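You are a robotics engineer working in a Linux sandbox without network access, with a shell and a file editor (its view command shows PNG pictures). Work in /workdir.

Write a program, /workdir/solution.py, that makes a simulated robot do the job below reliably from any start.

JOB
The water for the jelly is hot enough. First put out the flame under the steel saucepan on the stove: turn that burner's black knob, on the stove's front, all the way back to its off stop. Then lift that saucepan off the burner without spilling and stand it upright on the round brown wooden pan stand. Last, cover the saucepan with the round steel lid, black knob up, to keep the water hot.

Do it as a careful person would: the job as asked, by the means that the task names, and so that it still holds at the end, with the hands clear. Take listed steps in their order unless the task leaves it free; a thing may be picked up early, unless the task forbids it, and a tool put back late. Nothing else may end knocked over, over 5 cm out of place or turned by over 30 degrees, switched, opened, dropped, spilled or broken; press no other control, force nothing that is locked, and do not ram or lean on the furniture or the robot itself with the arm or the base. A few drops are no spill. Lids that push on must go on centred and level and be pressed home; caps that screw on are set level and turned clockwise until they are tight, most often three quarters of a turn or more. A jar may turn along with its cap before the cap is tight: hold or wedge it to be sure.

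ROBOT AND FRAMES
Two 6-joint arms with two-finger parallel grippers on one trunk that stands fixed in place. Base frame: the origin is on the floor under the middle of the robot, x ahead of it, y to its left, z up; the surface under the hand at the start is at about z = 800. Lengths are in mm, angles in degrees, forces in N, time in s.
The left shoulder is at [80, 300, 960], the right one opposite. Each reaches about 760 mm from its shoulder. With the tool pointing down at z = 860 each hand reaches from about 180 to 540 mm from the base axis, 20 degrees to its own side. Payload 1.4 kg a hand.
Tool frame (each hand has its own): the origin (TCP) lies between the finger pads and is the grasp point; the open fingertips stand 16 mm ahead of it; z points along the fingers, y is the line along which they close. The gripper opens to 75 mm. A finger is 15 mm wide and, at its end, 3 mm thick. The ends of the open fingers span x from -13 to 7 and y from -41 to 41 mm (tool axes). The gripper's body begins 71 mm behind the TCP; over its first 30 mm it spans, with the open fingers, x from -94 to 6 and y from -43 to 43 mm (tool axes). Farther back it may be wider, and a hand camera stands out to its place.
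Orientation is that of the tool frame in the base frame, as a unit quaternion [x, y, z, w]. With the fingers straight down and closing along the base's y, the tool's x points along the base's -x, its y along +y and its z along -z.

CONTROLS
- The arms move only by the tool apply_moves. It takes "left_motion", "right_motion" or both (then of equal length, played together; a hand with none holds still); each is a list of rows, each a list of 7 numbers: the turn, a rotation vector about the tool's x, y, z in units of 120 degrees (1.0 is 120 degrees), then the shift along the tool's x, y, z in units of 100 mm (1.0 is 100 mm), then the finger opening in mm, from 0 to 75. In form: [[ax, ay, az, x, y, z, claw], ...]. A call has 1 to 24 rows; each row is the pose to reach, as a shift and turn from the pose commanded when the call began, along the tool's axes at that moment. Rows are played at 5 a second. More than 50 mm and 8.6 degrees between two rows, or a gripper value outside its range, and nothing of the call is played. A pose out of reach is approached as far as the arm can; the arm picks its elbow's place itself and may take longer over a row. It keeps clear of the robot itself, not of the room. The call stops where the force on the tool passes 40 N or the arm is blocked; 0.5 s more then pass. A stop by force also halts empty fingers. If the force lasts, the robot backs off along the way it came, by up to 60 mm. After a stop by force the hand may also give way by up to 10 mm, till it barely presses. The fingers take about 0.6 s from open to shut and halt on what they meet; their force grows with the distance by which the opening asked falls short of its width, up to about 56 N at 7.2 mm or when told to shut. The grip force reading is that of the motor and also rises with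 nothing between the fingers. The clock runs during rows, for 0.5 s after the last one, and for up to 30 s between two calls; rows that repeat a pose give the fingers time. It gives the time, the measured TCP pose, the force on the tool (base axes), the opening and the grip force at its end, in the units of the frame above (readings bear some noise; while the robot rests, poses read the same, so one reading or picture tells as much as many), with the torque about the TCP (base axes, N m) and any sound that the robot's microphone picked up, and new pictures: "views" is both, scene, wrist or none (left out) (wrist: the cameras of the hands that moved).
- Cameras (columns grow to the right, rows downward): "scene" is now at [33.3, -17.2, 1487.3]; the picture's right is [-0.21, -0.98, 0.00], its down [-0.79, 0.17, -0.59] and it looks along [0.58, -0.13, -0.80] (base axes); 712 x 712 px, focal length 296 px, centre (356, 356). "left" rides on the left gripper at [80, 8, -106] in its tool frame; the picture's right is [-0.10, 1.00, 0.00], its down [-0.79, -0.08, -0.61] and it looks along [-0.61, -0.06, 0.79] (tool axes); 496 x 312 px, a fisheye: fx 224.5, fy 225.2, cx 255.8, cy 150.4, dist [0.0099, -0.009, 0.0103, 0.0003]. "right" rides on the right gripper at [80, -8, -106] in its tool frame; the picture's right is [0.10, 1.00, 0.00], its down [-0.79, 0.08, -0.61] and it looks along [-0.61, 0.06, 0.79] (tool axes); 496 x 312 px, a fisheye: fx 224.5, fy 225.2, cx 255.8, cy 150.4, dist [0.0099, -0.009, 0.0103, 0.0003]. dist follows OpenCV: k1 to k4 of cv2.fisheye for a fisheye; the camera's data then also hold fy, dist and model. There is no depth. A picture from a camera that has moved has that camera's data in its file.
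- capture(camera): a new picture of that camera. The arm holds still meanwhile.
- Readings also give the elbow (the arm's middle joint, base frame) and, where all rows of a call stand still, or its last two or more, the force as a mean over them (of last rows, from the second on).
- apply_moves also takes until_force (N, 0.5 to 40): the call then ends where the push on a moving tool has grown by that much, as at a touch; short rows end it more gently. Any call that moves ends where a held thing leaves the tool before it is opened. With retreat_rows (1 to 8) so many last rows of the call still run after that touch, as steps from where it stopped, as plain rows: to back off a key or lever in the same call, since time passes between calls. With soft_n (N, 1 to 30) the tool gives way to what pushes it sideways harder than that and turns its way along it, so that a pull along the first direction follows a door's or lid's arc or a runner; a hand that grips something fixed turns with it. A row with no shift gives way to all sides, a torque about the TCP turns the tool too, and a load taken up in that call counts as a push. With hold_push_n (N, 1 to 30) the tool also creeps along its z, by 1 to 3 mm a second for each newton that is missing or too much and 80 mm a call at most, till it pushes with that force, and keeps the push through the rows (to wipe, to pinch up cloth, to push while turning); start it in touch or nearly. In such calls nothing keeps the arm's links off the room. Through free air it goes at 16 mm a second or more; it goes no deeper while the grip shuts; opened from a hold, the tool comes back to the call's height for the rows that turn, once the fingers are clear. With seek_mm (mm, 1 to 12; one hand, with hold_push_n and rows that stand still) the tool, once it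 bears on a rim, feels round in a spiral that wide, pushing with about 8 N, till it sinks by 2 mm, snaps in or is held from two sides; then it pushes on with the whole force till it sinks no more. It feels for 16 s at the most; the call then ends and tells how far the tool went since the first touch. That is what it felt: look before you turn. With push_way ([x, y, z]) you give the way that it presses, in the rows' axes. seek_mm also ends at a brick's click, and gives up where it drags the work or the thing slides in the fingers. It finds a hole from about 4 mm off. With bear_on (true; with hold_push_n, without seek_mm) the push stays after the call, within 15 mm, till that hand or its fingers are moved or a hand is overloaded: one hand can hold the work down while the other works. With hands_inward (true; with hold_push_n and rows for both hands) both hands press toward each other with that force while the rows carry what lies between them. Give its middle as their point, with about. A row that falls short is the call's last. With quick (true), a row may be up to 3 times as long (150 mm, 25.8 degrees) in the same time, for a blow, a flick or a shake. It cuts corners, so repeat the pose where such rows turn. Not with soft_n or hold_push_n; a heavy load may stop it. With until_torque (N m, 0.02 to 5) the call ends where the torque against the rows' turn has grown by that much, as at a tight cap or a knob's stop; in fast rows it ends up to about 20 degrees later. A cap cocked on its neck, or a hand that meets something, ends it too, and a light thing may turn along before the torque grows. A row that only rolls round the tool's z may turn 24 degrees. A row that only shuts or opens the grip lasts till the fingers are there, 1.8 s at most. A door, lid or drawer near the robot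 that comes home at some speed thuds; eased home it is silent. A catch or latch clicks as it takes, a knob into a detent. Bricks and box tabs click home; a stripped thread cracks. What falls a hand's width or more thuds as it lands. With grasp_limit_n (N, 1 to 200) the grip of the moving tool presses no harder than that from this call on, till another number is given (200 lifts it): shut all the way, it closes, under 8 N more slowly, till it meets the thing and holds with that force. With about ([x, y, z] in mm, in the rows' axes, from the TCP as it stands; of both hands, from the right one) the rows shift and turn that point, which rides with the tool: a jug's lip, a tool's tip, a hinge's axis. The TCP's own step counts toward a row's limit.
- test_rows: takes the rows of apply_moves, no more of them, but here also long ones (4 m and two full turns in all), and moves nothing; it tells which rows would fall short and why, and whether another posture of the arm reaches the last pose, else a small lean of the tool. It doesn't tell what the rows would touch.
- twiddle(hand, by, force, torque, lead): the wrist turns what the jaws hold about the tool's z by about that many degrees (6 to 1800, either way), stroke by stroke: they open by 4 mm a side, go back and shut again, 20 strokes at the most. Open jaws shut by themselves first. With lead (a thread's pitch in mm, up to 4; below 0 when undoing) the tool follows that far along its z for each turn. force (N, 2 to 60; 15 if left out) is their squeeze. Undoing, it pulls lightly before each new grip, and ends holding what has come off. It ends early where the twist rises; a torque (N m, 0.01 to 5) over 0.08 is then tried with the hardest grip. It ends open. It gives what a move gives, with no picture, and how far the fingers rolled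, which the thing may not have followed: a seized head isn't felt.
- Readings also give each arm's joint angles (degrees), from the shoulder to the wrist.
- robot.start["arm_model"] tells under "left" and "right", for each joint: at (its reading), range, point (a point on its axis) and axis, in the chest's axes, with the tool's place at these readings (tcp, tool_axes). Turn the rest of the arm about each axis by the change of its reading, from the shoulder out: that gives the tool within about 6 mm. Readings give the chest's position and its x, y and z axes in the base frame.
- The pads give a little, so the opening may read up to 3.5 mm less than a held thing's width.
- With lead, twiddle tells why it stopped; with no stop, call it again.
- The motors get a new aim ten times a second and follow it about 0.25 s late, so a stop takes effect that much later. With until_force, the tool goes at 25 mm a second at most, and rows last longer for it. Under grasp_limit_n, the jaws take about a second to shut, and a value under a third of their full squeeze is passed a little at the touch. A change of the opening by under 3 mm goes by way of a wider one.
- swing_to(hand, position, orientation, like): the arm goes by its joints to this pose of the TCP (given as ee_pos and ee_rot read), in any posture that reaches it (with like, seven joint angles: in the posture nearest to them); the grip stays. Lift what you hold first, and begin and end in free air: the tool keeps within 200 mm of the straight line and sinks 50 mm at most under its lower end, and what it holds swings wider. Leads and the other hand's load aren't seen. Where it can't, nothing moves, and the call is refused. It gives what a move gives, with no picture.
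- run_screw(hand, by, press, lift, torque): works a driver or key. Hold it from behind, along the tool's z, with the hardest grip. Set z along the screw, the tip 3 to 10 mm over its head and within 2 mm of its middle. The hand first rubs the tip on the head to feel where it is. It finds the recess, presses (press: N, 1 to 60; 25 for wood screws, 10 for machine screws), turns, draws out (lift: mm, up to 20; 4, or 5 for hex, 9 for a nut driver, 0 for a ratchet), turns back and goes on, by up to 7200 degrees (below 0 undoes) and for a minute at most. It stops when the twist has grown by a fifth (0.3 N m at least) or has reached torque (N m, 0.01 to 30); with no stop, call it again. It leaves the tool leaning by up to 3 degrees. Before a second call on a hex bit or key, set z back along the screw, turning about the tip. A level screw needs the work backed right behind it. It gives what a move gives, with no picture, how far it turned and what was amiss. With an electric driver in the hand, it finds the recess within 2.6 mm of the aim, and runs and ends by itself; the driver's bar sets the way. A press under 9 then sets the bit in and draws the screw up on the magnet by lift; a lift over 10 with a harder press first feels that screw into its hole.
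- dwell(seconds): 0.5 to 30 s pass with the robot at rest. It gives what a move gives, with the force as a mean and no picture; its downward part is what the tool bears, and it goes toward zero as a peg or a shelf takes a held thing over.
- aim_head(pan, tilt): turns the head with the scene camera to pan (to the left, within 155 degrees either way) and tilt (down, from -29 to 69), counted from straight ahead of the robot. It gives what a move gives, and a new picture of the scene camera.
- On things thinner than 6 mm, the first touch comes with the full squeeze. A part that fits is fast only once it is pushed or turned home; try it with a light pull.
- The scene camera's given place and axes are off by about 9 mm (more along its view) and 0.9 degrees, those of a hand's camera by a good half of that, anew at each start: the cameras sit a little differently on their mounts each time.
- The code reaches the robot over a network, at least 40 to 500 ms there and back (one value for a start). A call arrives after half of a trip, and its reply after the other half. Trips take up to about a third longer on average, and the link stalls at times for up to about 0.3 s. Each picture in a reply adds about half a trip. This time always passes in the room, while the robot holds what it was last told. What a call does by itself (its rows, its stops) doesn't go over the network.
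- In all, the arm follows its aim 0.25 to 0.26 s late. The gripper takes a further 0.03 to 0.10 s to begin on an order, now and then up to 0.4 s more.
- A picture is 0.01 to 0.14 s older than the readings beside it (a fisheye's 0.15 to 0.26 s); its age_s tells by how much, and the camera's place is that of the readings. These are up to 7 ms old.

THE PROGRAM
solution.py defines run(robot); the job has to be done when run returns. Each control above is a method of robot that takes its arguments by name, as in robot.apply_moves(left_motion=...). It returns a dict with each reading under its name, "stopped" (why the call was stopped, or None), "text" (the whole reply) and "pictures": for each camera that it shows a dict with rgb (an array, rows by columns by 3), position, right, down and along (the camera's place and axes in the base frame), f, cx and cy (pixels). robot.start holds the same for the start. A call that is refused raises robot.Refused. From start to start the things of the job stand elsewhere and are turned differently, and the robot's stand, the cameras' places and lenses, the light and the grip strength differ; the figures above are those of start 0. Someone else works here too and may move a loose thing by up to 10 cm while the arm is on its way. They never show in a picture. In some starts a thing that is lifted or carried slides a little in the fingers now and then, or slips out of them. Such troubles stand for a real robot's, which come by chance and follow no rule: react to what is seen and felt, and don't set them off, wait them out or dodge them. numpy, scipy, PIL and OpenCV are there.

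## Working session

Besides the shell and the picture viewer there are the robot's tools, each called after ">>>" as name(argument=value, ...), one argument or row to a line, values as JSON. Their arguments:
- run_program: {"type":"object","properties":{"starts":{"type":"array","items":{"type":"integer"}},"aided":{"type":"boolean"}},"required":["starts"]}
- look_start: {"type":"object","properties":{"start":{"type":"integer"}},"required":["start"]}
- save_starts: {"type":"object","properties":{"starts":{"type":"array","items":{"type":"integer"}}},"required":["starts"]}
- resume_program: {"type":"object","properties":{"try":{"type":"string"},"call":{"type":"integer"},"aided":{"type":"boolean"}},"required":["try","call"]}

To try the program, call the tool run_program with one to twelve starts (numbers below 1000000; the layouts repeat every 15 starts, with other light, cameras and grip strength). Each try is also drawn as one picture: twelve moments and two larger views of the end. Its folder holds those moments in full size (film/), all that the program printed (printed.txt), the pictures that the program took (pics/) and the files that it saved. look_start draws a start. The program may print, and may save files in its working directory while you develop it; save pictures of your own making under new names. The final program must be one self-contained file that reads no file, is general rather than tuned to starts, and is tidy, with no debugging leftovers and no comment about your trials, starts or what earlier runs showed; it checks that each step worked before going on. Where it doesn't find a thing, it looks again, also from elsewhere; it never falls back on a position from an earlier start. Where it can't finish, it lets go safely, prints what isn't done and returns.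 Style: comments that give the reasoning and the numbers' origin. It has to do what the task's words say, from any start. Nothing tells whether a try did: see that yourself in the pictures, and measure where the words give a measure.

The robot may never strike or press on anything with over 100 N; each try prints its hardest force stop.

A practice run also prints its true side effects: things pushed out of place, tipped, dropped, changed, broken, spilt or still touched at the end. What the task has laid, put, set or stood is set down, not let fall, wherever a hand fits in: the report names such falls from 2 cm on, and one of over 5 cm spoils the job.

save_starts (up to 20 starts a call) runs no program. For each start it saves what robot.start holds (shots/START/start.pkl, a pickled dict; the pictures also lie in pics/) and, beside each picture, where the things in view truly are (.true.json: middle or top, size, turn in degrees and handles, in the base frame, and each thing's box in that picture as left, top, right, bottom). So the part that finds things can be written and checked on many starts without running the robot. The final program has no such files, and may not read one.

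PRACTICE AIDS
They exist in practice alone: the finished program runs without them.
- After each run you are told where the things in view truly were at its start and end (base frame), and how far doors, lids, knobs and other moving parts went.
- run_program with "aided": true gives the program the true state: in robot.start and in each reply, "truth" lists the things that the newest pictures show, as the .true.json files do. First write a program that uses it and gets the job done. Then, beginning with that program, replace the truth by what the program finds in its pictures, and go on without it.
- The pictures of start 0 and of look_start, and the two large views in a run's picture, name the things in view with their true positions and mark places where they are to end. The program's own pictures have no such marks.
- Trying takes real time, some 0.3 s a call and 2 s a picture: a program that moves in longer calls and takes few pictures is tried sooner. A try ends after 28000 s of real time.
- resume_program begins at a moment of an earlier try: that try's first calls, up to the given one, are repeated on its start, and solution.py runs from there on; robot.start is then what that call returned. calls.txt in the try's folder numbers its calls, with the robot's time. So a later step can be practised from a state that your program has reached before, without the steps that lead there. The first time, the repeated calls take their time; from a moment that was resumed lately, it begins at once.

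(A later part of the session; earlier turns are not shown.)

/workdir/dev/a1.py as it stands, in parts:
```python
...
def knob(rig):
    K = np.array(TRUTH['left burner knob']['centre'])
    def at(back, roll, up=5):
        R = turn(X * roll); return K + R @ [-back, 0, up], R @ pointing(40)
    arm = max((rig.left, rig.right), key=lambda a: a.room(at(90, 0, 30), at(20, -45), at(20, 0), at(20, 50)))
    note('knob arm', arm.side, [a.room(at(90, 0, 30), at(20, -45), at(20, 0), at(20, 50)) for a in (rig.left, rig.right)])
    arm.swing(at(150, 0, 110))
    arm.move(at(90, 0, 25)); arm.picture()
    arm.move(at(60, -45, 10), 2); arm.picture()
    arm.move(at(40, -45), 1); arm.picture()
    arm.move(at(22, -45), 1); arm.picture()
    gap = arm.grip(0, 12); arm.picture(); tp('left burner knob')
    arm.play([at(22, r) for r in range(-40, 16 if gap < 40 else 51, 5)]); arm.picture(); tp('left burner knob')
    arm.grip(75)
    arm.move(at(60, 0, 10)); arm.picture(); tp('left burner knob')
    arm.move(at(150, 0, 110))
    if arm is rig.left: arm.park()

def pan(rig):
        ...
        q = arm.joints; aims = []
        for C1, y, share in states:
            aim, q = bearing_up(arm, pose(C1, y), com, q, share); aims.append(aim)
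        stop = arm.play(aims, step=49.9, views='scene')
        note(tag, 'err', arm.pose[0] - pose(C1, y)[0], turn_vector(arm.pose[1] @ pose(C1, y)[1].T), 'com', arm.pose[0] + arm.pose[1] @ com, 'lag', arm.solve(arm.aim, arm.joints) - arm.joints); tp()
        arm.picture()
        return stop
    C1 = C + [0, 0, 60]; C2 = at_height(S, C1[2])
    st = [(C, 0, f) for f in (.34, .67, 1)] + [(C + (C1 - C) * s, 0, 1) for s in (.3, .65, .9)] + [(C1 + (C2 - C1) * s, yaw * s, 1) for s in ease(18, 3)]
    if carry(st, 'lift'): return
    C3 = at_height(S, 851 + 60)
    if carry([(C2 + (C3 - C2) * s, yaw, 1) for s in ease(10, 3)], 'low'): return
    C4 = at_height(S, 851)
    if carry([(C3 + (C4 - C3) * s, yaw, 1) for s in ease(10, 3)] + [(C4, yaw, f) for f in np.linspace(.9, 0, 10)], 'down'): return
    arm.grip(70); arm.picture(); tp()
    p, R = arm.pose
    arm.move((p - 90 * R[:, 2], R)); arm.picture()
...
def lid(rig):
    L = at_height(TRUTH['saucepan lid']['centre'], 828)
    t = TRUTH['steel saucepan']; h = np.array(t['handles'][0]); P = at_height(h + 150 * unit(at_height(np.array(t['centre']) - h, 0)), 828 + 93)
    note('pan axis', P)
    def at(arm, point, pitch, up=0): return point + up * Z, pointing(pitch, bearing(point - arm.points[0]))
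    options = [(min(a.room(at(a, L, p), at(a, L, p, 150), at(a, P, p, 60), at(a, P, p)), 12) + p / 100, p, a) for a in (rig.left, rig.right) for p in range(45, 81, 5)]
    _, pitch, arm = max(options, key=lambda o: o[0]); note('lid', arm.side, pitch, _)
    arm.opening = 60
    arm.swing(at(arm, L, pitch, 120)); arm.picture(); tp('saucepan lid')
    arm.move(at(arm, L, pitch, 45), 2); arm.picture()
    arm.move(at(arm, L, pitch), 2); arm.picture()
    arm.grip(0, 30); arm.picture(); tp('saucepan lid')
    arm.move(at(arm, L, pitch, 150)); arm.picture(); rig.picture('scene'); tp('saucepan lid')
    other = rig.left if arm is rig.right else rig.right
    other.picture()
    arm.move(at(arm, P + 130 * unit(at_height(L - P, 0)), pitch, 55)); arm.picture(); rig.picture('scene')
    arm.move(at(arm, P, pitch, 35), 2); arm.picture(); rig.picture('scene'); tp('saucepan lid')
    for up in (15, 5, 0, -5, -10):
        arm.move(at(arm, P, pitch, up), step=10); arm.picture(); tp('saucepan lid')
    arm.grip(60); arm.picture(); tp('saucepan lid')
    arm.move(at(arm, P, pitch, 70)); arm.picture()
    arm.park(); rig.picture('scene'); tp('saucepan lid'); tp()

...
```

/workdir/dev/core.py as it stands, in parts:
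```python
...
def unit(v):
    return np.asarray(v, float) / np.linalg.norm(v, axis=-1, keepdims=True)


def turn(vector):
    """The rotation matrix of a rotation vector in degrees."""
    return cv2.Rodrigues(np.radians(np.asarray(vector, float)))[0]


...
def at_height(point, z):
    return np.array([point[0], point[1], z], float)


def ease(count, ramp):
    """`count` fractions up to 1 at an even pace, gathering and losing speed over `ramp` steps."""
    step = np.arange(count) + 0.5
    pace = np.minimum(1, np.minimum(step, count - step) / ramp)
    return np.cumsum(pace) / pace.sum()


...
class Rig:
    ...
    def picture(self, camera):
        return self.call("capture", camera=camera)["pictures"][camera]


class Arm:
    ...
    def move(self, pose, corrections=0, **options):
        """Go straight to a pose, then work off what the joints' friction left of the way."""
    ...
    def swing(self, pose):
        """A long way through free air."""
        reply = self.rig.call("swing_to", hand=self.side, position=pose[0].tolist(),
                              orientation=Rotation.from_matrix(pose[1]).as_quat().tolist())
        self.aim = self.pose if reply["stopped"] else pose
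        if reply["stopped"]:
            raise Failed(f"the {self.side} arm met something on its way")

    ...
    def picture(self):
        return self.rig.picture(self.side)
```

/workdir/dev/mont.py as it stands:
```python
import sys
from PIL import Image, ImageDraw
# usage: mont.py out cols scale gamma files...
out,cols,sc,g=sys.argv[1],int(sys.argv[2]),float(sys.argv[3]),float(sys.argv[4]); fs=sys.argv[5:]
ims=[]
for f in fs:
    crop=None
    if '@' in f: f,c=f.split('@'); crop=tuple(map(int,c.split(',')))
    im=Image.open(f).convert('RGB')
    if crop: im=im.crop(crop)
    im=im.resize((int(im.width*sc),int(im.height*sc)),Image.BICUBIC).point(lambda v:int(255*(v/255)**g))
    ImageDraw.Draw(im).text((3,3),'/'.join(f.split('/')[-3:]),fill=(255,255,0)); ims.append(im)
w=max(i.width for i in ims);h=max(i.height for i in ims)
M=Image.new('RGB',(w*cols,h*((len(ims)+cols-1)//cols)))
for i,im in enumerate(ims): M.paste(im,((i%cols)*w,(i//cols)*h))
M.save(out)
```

```bash
cd /workdir; cut -c1-230 runs/010_start0/dev.txt
```

```text
  0 t=0.0  start
  1 t=1.4 park>swing swing_to l0 p=[271.5, 512.9, 1001.0] gap=75.1 F=[0.3, -0.8, 0.5]
  2 t=3.0 park>swing swing_to r0 p=[271.5, -512.4, 1000.1] gap=75.1 F=[2.8, -1.0, 1.9]
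  3 t=4.5  aim_head
knob arm right [-1.0, np.float64(32.25462408736581)]
  4 t=6.7 knob>swing swing_to r0 p=[429.7, -96.9, 969.9] gap=75.1 F=[-2.7, -3.3, -0.6]
  5 t=8.5 knob>move apply_moves r5 p=[484.4, -99.0, 880.6] gap=75.1 F=[-3.9, -0.6, 0.9]
  6 t=None knob capture right
  7 t=11.5 knob>move apply_moves r8 p=[519.3, -91.2, 865.2] gap=75.1 F=[-6.1, -7.7, 2.3]
  8 t=12.6 knob>move apply_moves r1 p=[518.9, -89.7, 862.6] gap=75.1 F=[-3.4, -4.2, 0.4]
  9 t=None knob capture right
 10 t=14.2 knob>move apply_moves r1 p=[537.1, -92.2, 864.3] gap=75.1 F=[0.0, 1.5, 1.1]
 11 t=15.4 knob>move apply_moves r1 p=[539.4, -94.1, 860.2] gap=75.1 F=[-4.5, -2.6, 2.7]
 12 t=None knob capture right
 13 t=16.9 knob>move apply_moves r1 p=[556.5, -92.2, 864.4] gap=75.1 F=[-6.5, -5.2, 1.1]
 14 t=18.0 knob>move apply_moves r1 p=[556.7, -93.2, 859.7] gap=75.1 F=[-3.3, -2.3, 1.5]
 15 t=None knob capture right
 16 t=22.6 knob>grip apply_moves r3 p=[557.1, -95.3, 860.2] gap=37.4 F=[-3.1, -1.7, 1.3]
 17 t=None knob capture right
       left burner knob {'centre': [579.0, -97.0, 856.0], 'handles': [[563.0, -97.0, 856.0]], 'now': 89.9}
 18 t=26.3 knob apply_moves r12 p=[561.5, -94.0, 851.8] gap=37.3 F=[11.2, 5.2, -6.1]
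 19 t=None knob capture right
       left burner knob {'centre': [579.0, -97.0, 856.0], 'handles': [[562.0, -97.0, 856.0]], 'now': 30.0}
 20 t=28.5 knob>grip apply_moves r3 p=[558.6, -95.6, 851.5] gap=75.1 F=[5.6, 2.8, -3.1]
 21 t=29.9 knob>move apply_moves r3 p=[520.9, -96.8, 862.2] gap=75.1 F=[5.5, 2.5, -1.2]
 22 t=None knob capture right
       left burner knob {'centre': [579.0, -97.0, 856.0], 'handles': [[562.0, -97.0, 856.0]], 'now': 30.0}
 23 t=32.5 knob>move apply_moves r6 p=[432.6, -96.3, 964.5] gap=75.1 F=[5.1, 2.1, -0.2]
 24 t=34.0 pan>swing swing_to r0 p=[471.7, -77.1, 1037.6] gap=75.1 F=[0.3, 0.2, -0.1]
 25 t=None pan capture right
 26 t=36.0 pan>move apply_moves r3 p=[520.7, -80.8, 1026.1] gap=70.0 F=[-4.6, -1.7, 0.8]
 27 t=37.0 pan>move apply_moves r1 p=[524.8, -81.3, 1028.4] gap=70.0 F=[-2.7, -1.3, 1.1]
 28 t=38.1 pan>move apply_moves r1 p=[524.7, -80.8, 1028.1] gap=70.0 F=[-2.6, -0.9, 0.9]
 29 t=None pan capture right
 30 t=39.8 pan>move apply_moves r2 p=[564.0, -82.4, 1016.7] gap=70.0 F=[-8.1, -1.9, 1.2]
 31 t=40.9 pan>move apply_moves r1 p=[568.4, -82.9, 1017.7] gap=70.0 F=[-3.7, -1.2, -0.5]
 32 t=None pan capture right
 33 t=42.6 pan>move apply_moves r2 p=[604.6, -84.5, 1011.8] gap=70.0 F=[-6.4, -2.6, 0.6]
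 34 t=43.7 pan>move apply_moves r1 p=[606.7, -83.9, 1008.5] gap=70.0 F=[-4.9, -2.1, 0.8]
 35 t=None pan capture right
 36 t=46.0 pan>grip apply_moves r3 p=[606.3, -83.8, 1006.9] gap=13.9 F=[-4.8, -2.1, 1.7]
 37 t=None pan capture right
       steel saucepan {'centre': [697.0, -94.0, 970.0], 'tilt': 0, 'yaw': 175.0, 'foot_top_z': [911.0, 1028.0], 'handles': [[616.0, -93.0, 1006.0]]}
yaw 90 162.95621251150737
 38 t=52.3 pan>carry apply_moves r24 p=[379.8, -0.5, 1061.9] gap=14.4 F=[-7.3, -2.0, -10.0]
 39 t=53.5 pan>carry apply_moves r1 p=[380.0, 1.4, 1061.0] gap=14.4 F=[-5.9, -0.7, -10.1]
lift err [ 4.2 -2.9 -5.9] [-2.   0.7 -2.8] com [402.8 150.  998.6] lag [ 0.3 -2.1 -2.9 -7.2 -8.1  1.3]
       steel saucepan {'centre': [387.0, 86.0, 1016.0], 'tilt': 4, 'yaw': -99.0, 'foot_top_z': [947.0, 1085.0], 'handles': [[381.0, 9.0, 1058.0]]}
 40 t=None pan>carry capture right
 41 t=57.1 pan>carry apply_moves r10 p=[381.3, 3.1, 967.0] gap=14.4 F=[-2.7, -1.3, -3.8]
low err [ 5.5 -1.2 -0.9] [-2.2  0.6 -2.7] com [404.  151.6 904.2] lag [ 0.1 -1.7 -1.9 -8.5 -8.2  1.4]
       steel saucepan {'centre': [388.0, 88.0, 922.0], 'tilt': 4, 'yaw': -99.0, 'foot_top_z': [853.0, 991.0], 'handles': [[383.0, 10.0, 965.0]]}
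 42 t=None pan>carry capture right
 43 t=62.6 pan>carry apply_moves r20 p=[379.6, 3.1, 905.9] gap=13.5 F=[-0.4, -0.3, 2.3]
down err [ 3.8 -1.2 -2. ] [-1.2  1.3 -1.9] com [399.5 153.  845.5] lag [ 0.2  0.5 -0.1 -1.2 -1.8 -0.7]
       steel saucepan {'centre': [388.0, 90.0, 870.0], 'tilt': 0, 'yaw': -99.0, 'foot_top_z': [812.0, 929.0], 'handles': [[382.0, 10.0, 907.0]]}
 44 t=None pan>carry capture right
 45 t=65.6 pan>grip apply_moves r3 p=[379.5, 2.8, 904.9] gap=70.0 F=[0.3, 0.5, -1.1]
 46 t=None pan capture right
       steel saucepan {'centre': [388.0, 91.0, 871.0], 'tilt': 0, 'yaw': -99.0, 'foot_top_z': [813.0, 928.0], 'handles': [[382.0, 10.0, 907.0]]}
 47 t=67.8 pan>move apply_moves r4 p=[371.3, -83.2, 922.8] gap=70.0 F=[5.2, 0.5, -3.1]
 48 t=None pan capture right
 49 t=69.9 pan>move apply_moves r4 p=[372.3, -83.4, 1001.9] gap=70.0 F=[3.7, 1.0, -2.1]
 50 t=71.6 pan>park>swing swing_to r0 p=[271.7, -509.5, 995.8] gap=70.0 F=[2.6, -2.1, -0.8]
 51 t=None pan capture scene
       steel saucepan {'centre': [388.0, 91.0, 871.0], 'tilt': 0, 'yaw': -99.0, 'foot_top_z': [813.0, 928.0], 'handles': [[382.0, 10.0, 907.0]]}
       wooden pan stand {'centre': [392.0, 156.0, 806.0], 'tilt': 0, 'yaw': 94.0, 'foot_top_z': [800.0, 813.0]}
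pan axis [393.1 159.6 921. ]
lid right 55 12.55
 52 t=74.0 lid>swing swing_to r0 p=[445.6, -173.6, 954.1] gap=70.0 F=[-2.1, -1.1, 0.1]
 53 t=None lid capture right
       saucepan lid {'centre': [444.0, -174.0, 816.0], 'tilt': 0, 'yaw': -114.0, 'foot_top_z': [800.0, 833.0], 'handles': [[444.0, -174.0, 827.0]]}
 54 t=76.2 lid>move apply_moves r4 p=[445.5, -173.4, 877.8] gap=59.9 F=[-0.7, -1.1, 2.3]
 55 t=77.2 lid>move apply_moves r1 p=[444.2, -173.9, 873.0] gap=59.9 F=[0.3, 0.7, 1.1]
 56 t=None lid capture right
 57 t=79.0 lid>move apply_moves r2 p=[445.8, -172.8, 833.6] gap=59.9 F=[-0.4, -0.3, 3.1]
 58 t=80.1 lid>move apply_moves r1 p=[443.5, -174.2, 826.3] gap=59.9 F=[-0.2, -0.9, 1.7]
 59 t=81.1 lid>move apply_moves r1 p=[443.5, -174.2, 826.3] gap=59.9 F=[-2.1, -0.8, -0.1]
 60 t=None lid capture right
 61 t=84.3 lid>grip apply_moves r3 p=[445.1, -174.8, 827.3] gap=30.2 F=[0.9, 0.1, 2.2]
 62 t=None lid capture right
       saucepan lid {'centre': [445.0, -174.0, 816.0], 'tilt': 0, 'yaw': -115.0, 'foot_top_z': [800.0, 833.0], 'handles': [[445.0, -174.0, 827.0]]}
 63 t=87.0 lid>move apply_moves r7 p=[440.3, -176.0, 967.1] gap=30.2 F=[-0.3, -0.7, -4.2]
 64 t=None lid capture right
 65 t=None lid capture scene
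       saucepan lid {'centre': [440.0, -176.0, 955.0], 'tilt': 2, 'yaw': -115.0, 'foot_top_z': [934.0, 976.0], 'handles': [[440.0, -176.0, 966.0]]}
 66 t=None lid capture left
 67 t=91.3 lid>move apply_moves r9 p=[411.5, 26.7, 972.8] gap=30.2 F=[-4.9, -4.9, -3.2]
 68 t=None lid capture right
 69 t=None lid capture scene
 70 t=94.4 lid>move apply_moves r6 p=[392.4, 154.9, 954.6] gap=30.2 F=[-6.6, -10.7, -4.4]
 71 t=95.4 lid>move apply_moves r1 p=[392.2, 158.6, 955.2] gap=30.2 F=[-4.0, -6.8, -3.0]
 72 t=96.5 lid>move apply_moves r1 p=[393.6, 160.4, 956.3] gap=30.2 F=[-4.5, -7.8, -3.2]
 73 t=None lid capture right
 74 t=None lid capture scene
       saucepan lid {'centre': [393.0, 159.0, 942.0], 'tilt': 1, 'yaw': -79.0, 'foot_top_z': [923.0, 960.0], 'handles': [[393.0, 159.0, 952.0]]}
 75 t=98.9 lid>move apply_moves r3 p=[391.9, 155.9, 926.5] gap=30.1 F=[4.5, 5.2, 1.4]
 76 t=None lid capture right
       saucepan lid {'centre': [390.0, 154.0, 911.0], 'tilt': 3, 'yaw': -79.0, 'foot_top_z': [889.0, 933.0], 'handles': [[391.0, 155.0, 922.0]]}
 77 t=100.7 lid>move apply_moves r2 p=[393.5, 159.5, 925.7] gap=30.2 F=[0.7, 2.6, 1.1]
 78 t=None lid capture right
       saucepan lid {'centre': [392.0, 158.0, 911.0], 'tilt': 1, 'yaw': -79.0, 'foot_top_z': [892.0, 930.0], 'handles': [[392.0, 158.0, 922.0]]}
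 79 t=102.2 lid>move apply_moves r1 p=[394.4, 162.2, 925.0] gap=30.2 F=[6.8, 7.5, 5.5]
 80 t=None lid capture right
       saucepan lid {'centre': [393.0, 161.0, 911.0], 'tilt': 0, 'yaw': -79.0, 'foot_top_z': [893.0, 928.0], 'handles': [[393.0, 161.0, 921.0]]}
 81 t=103.8 lid>move apply_moves r1 p=[394.0, 162.7, 924.7] gap=30.2 F=[5.5, 5.2, 5.7]
 82 t=None lid capture right
       saucepan lid {'centre': [393.0, 161.0, 910.0], 'tilt': 0, 'yaw': -79.0, 'foot_top_z': [893.0, 928.0], 'handles': [[393.0, 161.0, 921.0]]}
 83 t=105.3 lid>move apply_moves r1 p=[394.9, 163.1, 923.4] gap=30.2 F=[1.8, 1.5, 4.2]
 84 t=None lid capture right
       saucepan lid {'centre': [394.0, 162.0, 910.0], 'tilt': 1, 'yaw': -79.0, 'foot_top_z': [891.0, 928.0], 'handles': [[394.0, 162.0, 920.0]]}
 85 t=107.5 lid>grip apply_moves r3 p=[394.2, 162.8, 920.6] gap=60.1 F=[0.9, 1.3, 2.7]
 86 t=None lid capture right
       saucepan lid {'centre': [395.0, 161.0, 907.0], 'tilt': 0, 'yaw': -79.0, 'foot_top_z': [891.0, 924.0], 'handles': [[395.0, 161.0, 918.0]]}
 87 t=109.8 lid>move apply_moves r4 p=[393.9, 160.2, 997.3] gap=60.1 F=[3.9, 5.7, 3.9]
 88 t=None lid capture right
 89 t=112.4 lid>park>swing swing_to r0 p=[270.1, -510.1, 996.8] gap=60.1 F=[3.6, -2.8, 1.3]
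 90 t=None lid capture scene
       saucepan lid {'centre': [395.0, 161.0, 907.0], 'tilt': 0, 'yaw': -79.0, 'foot_top_z': [891.0, 924.0], 'handles': [[395.0, 161.0, 918.0]]}
       steel saucepan {'centre': [388.0, 91.0, 871.0], 'tilt': 0, 'yaw': -99.0, 'foot_top_z': [813.0, 928.0], 'handles': [[381.0, 11.0, 907.0]]}
```

View /workdir/runs/010_start0/film.png

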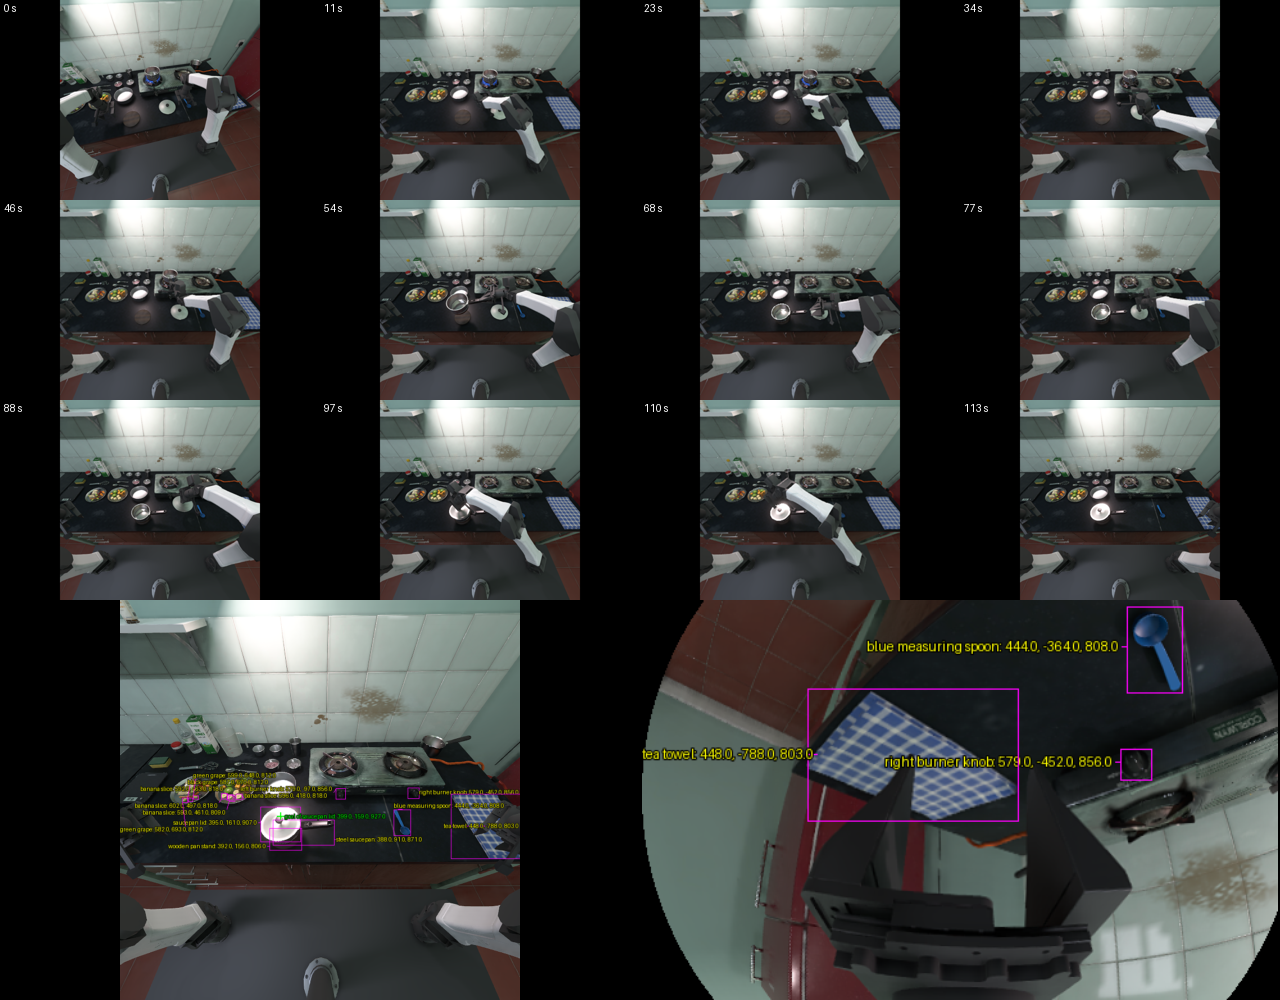

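```bash
cd /workdir; P=runs/010_start0/pics; ls $P | grep png | tr '\n' ' '; python3 dev/mont.py dev/img/a.png 3 1.1 0.7 $P/0{06,09,15,17,22,25,29,32,35,40,42,48}_right.png
```

```text
000_left.png 000_right.png 000_scene.png 003_scene.png 006_right.png 010_right.png 013_right.png 017_right.png 020_right.png 022_right.png 026_right.png 030_right.png 034_right.png 038_right.png 041_right.png 044_right.png 045_scene.png 046_scene.png 047_right.png 048_scene.png 049_right.png 050_scene.png 051_right.png 053_right.png 056_right.png 059_scene.png 061_right.png 065_right.png 069_right.png 072_right.png 074_right.png 075_scene.png 076_left.png 078_right.png 079_scene.png 083_right.png 084_scene.png 086_right.png 088_right.png 090_right.png 093_right.png 095_right.png 097_right.png 100_right.png 102_scene.png Traceback (most recent call last):
  File "/workdir/dev/mont.py", line 9, in <module>
    im=Image.open(f).convert('RGB')
       ~~~~~~~~~~^^^
    fp = builtins.open(filename, "rb")
FileNotFoundError: [Errno 2] No such file or directory: 'runs/010_start0/pics/009_right.png'
```

View /workdir/dev/img/a.png

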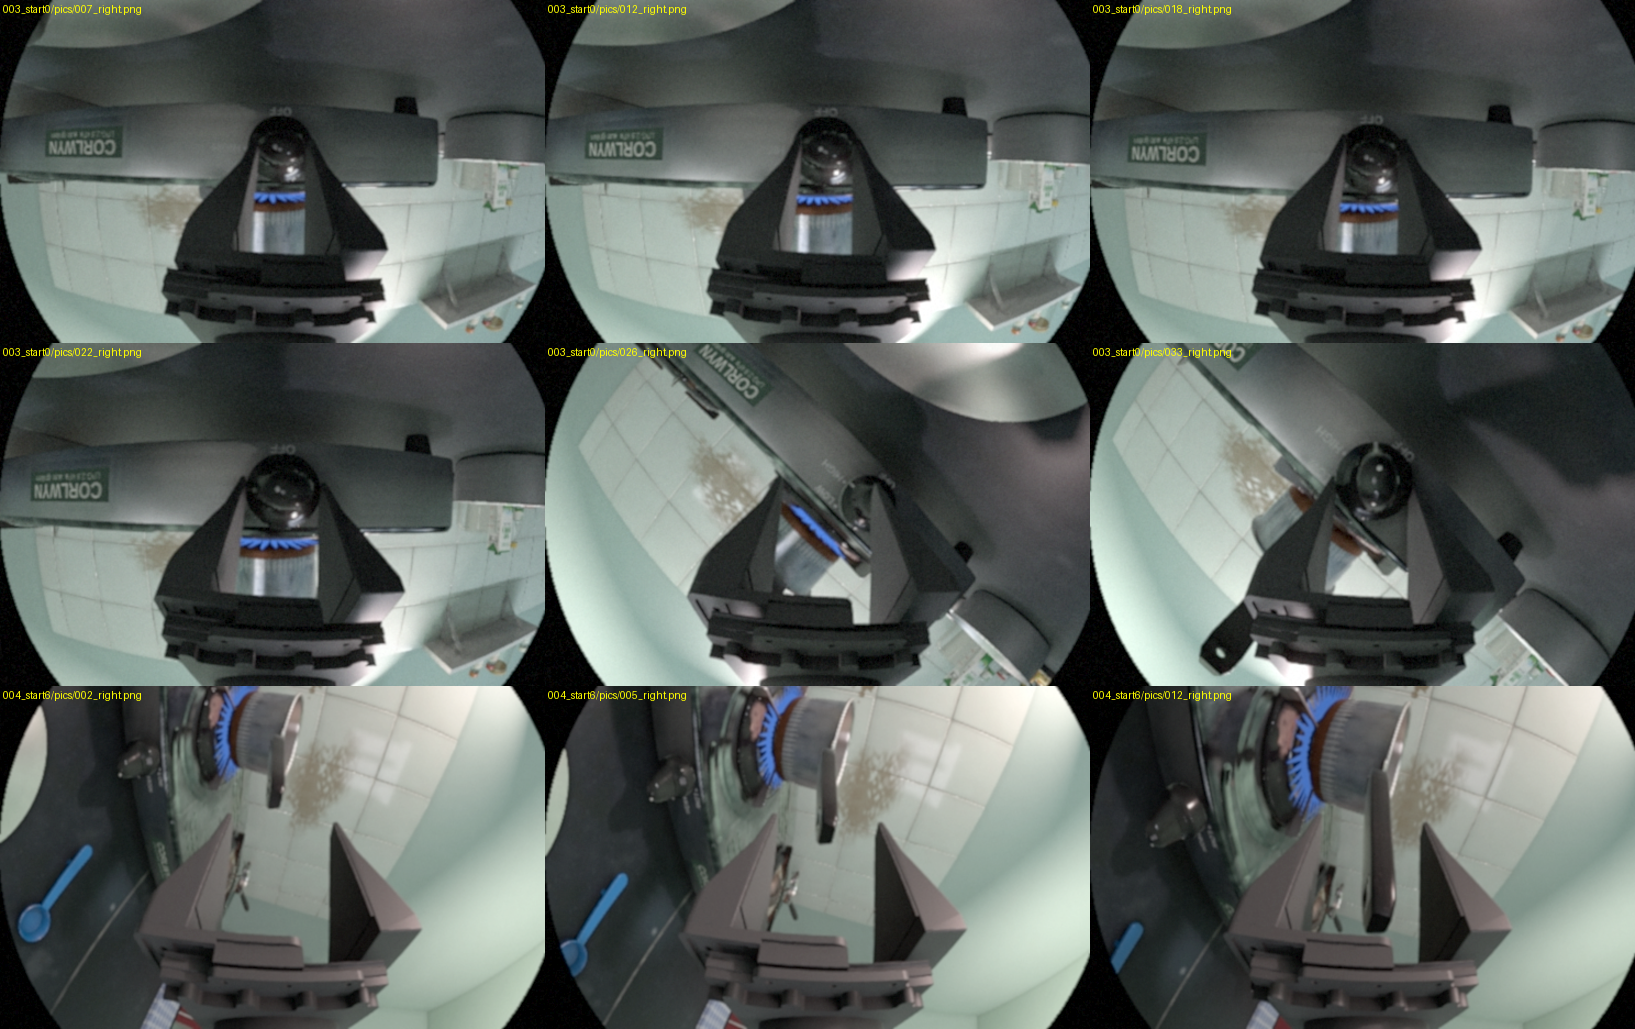

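```bash
cd /workdir/dev; cat > m.py <<'E'
import sys, pickle, glob, numpy as np
from PIL import Image, ImageDraw
def load(run): return pickle.load(open(glob.glob(f'/workdir/runs/{run}*/log.pkl')[0], 'rb'))
def montage(ims, cols, out='/workdir/dev/img/a.png'):
    w = max(i.width for i in ims); h = max(i.height for i in ims)
    M = Image.new('RGB', (w * cols, h * ((len(ims) + cols - 1) // cols)))
    for i, im in enumerate(ims): M.paste(im, ((i % cols) * w, (i // cols) * h))
    M.save(out)
def pil(rgb, sc=1, g=.7, crop=None, label=''):
    im = Image.fromarray(np.asarray(rgb).astype(np.uint8))
    if crop: im = im.crop(crop)
    im = im.resize((int(im.width * sc), int(im.height * sc)), Image.BICUBIC).point(lambda v: int(255 * (v / 255) ** g))
    ImageDraw.Draw(im).text((3, 3), label, fill=(255, 255, 0)); return im
if __name__ == '__main__':  # cols scale gamma run:idx,idx[@crop] ...
    cols, sc, g = int(sys.argv[1]), float(sys.argv[2]), float(sys.argv[3]); ims = []
    for a in sys.argv[4:]:
        crop = None
        if '@' in a: a, c = a.split('@'); crop = tuple(map(int, c.split(',')))
        run, idx = a.split(':'); L = load(run)
        for i in idx.split(','):
            for k, p in L[int(i)]['rep']['pictures'].items(): ims.append(pil(p['rgb'], sc, g, crop, f'{run}:{i} {k}'))
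    montage(ims, cols)
E
python3 m.py 3 1.1 .7 010:6,9,15,17,22,25,29,32,35,40,42,48 && echo ok
```

```text
ok
```

View /workdir/dev/img/a.png

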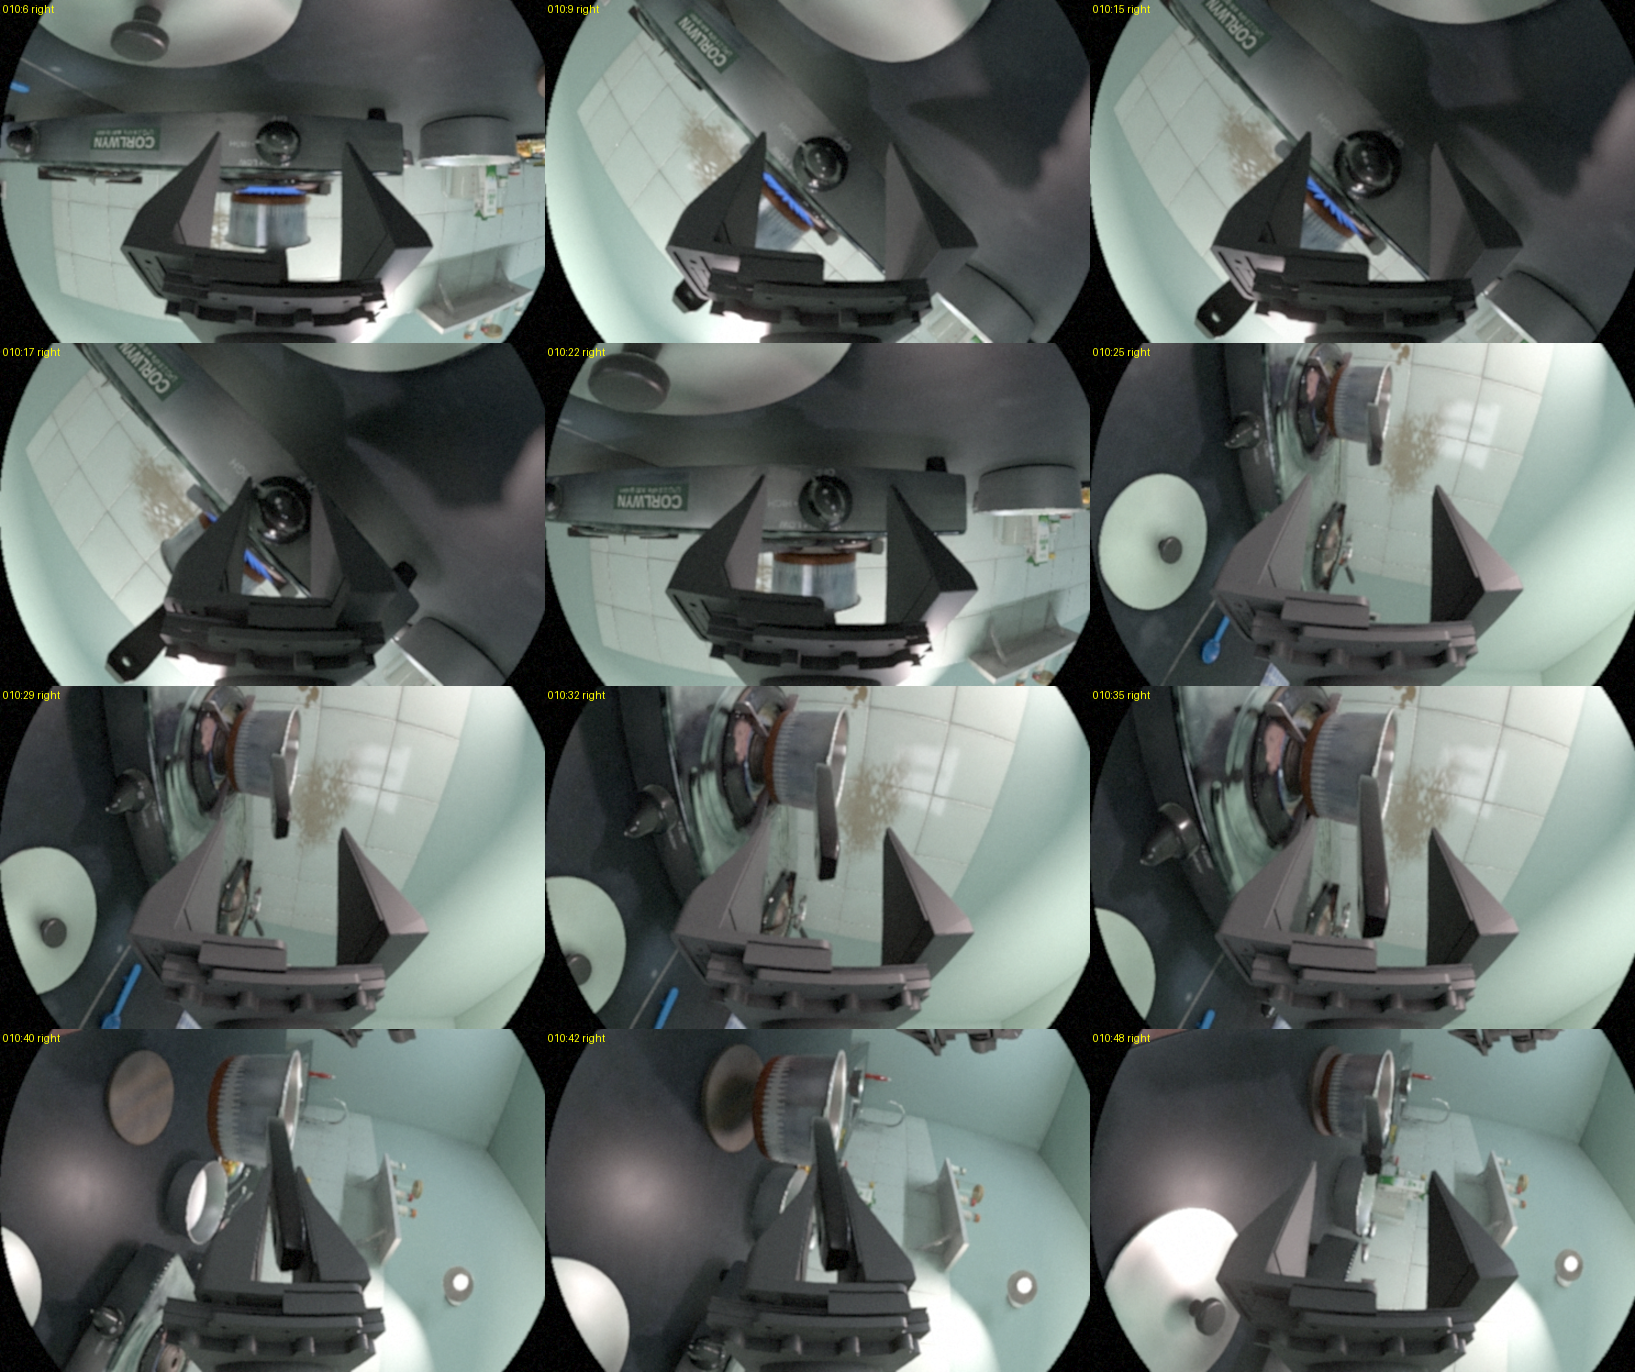

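```bash
cd /workdir/dev; python3 m.py 3 1.7 .7 010:3,39,41,51,74,90@180,200,500,470 && cp img/a.png img/b.png && python3 m.py 3 1.1 .7 010:53,56,60,64,68,73,80,86,88 && echo ok
```

```text
ok
```

View /workdir/dev/img/b.png

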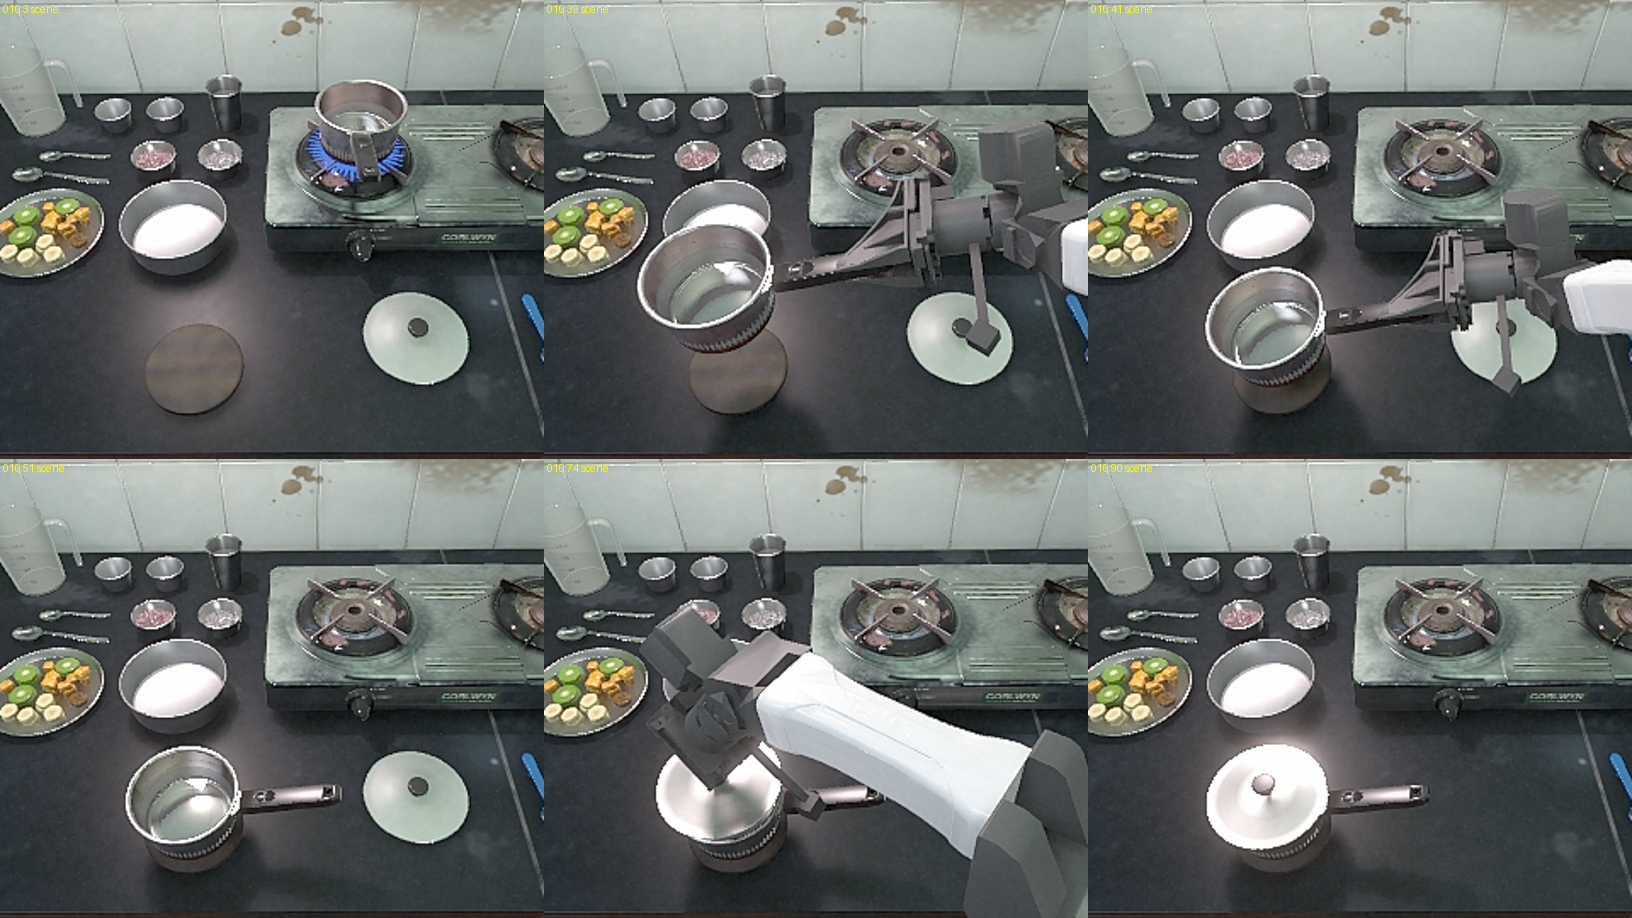

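View /workdir/dev/img/a.png

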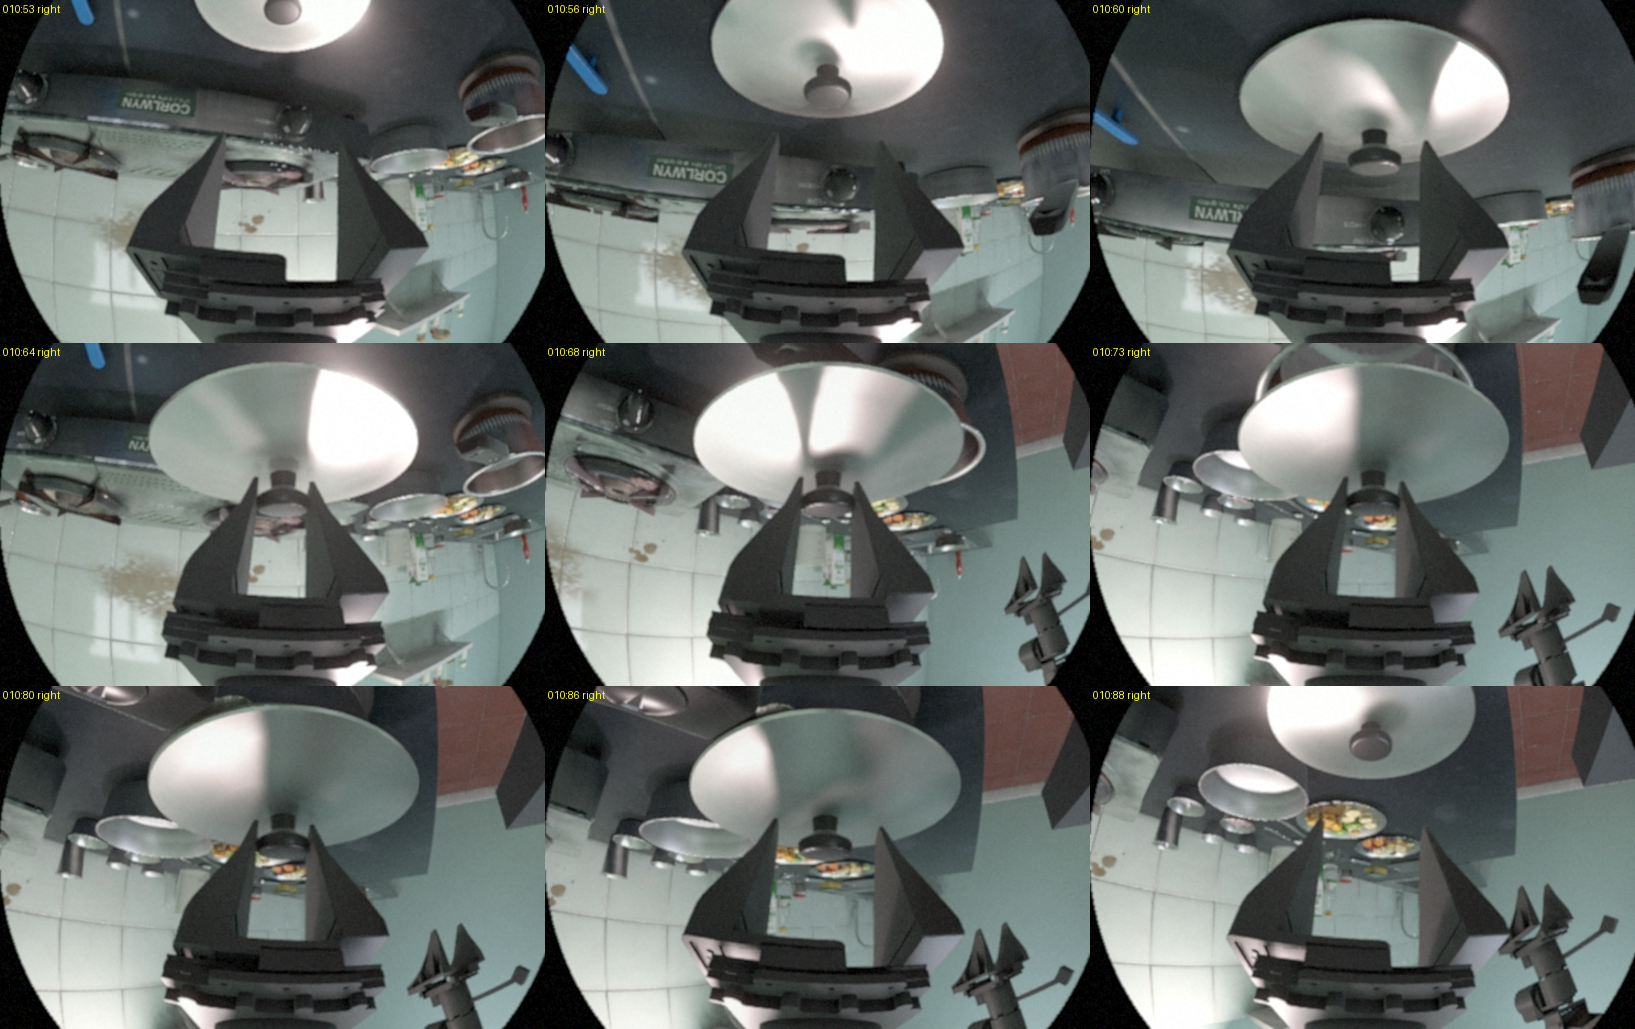

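```bash
cd /workdir/dev; python3 m.py 4 4 .55 010:6,9,15,22@205,90,305,190 010:3@365,320,415,370 && echo ok
python3 - <<'E'
import re
s=open('a1.py').read()
s=s.replace("for r in range(-40, 16 if gap < 40 else 51, 5)","for r in range(-40, 56, 5)")
s=s.replace("arm.move(at(60, 0, 10)); arm.picture()","arm.move(at(40, 45)); arm.move(at(55, 0, 10)); arm.picture()")
s=s.replace("P = at_height(h + 150 * unit(at_height(np.array(t['centre']) - h, 0)), 828 + 93)","P = at_height(t['centre'] + turn(Z * (t['yaw'] - 175)) @ [68.5, -6, 0], 828 + 93)")
s=s.replace("for up in (15, 5, 0, -5, -10):","for up in (15, 5, -5):")
s=s.replace("arm.swing(at(arm, L, pitch, 120)); arm.picture()","p, R = at(arm, L, pitch); arm.swing((p - 110 * R[:, 2] + 10 * Z, R)); arm.picture()")
s=s.replace("arm.move(at(arm, L, pitch, 45), 2); arm.picture()","arm.move((p - 45 * R[:, 2], R), 2); arm.picture()")
s=s.replace("    other = rig.left if arm is rig.right else rig.right\n    other.picture()\n","")
s=s.replace("ease(18, 3)","ease(17, 3)").replace("(.3, .65, .9)","(.25, .6, .9)")
open('a1.py','w').write(s)
E
cat core.py a1.py rec.py > ../solution.py
```

```text
ok
```

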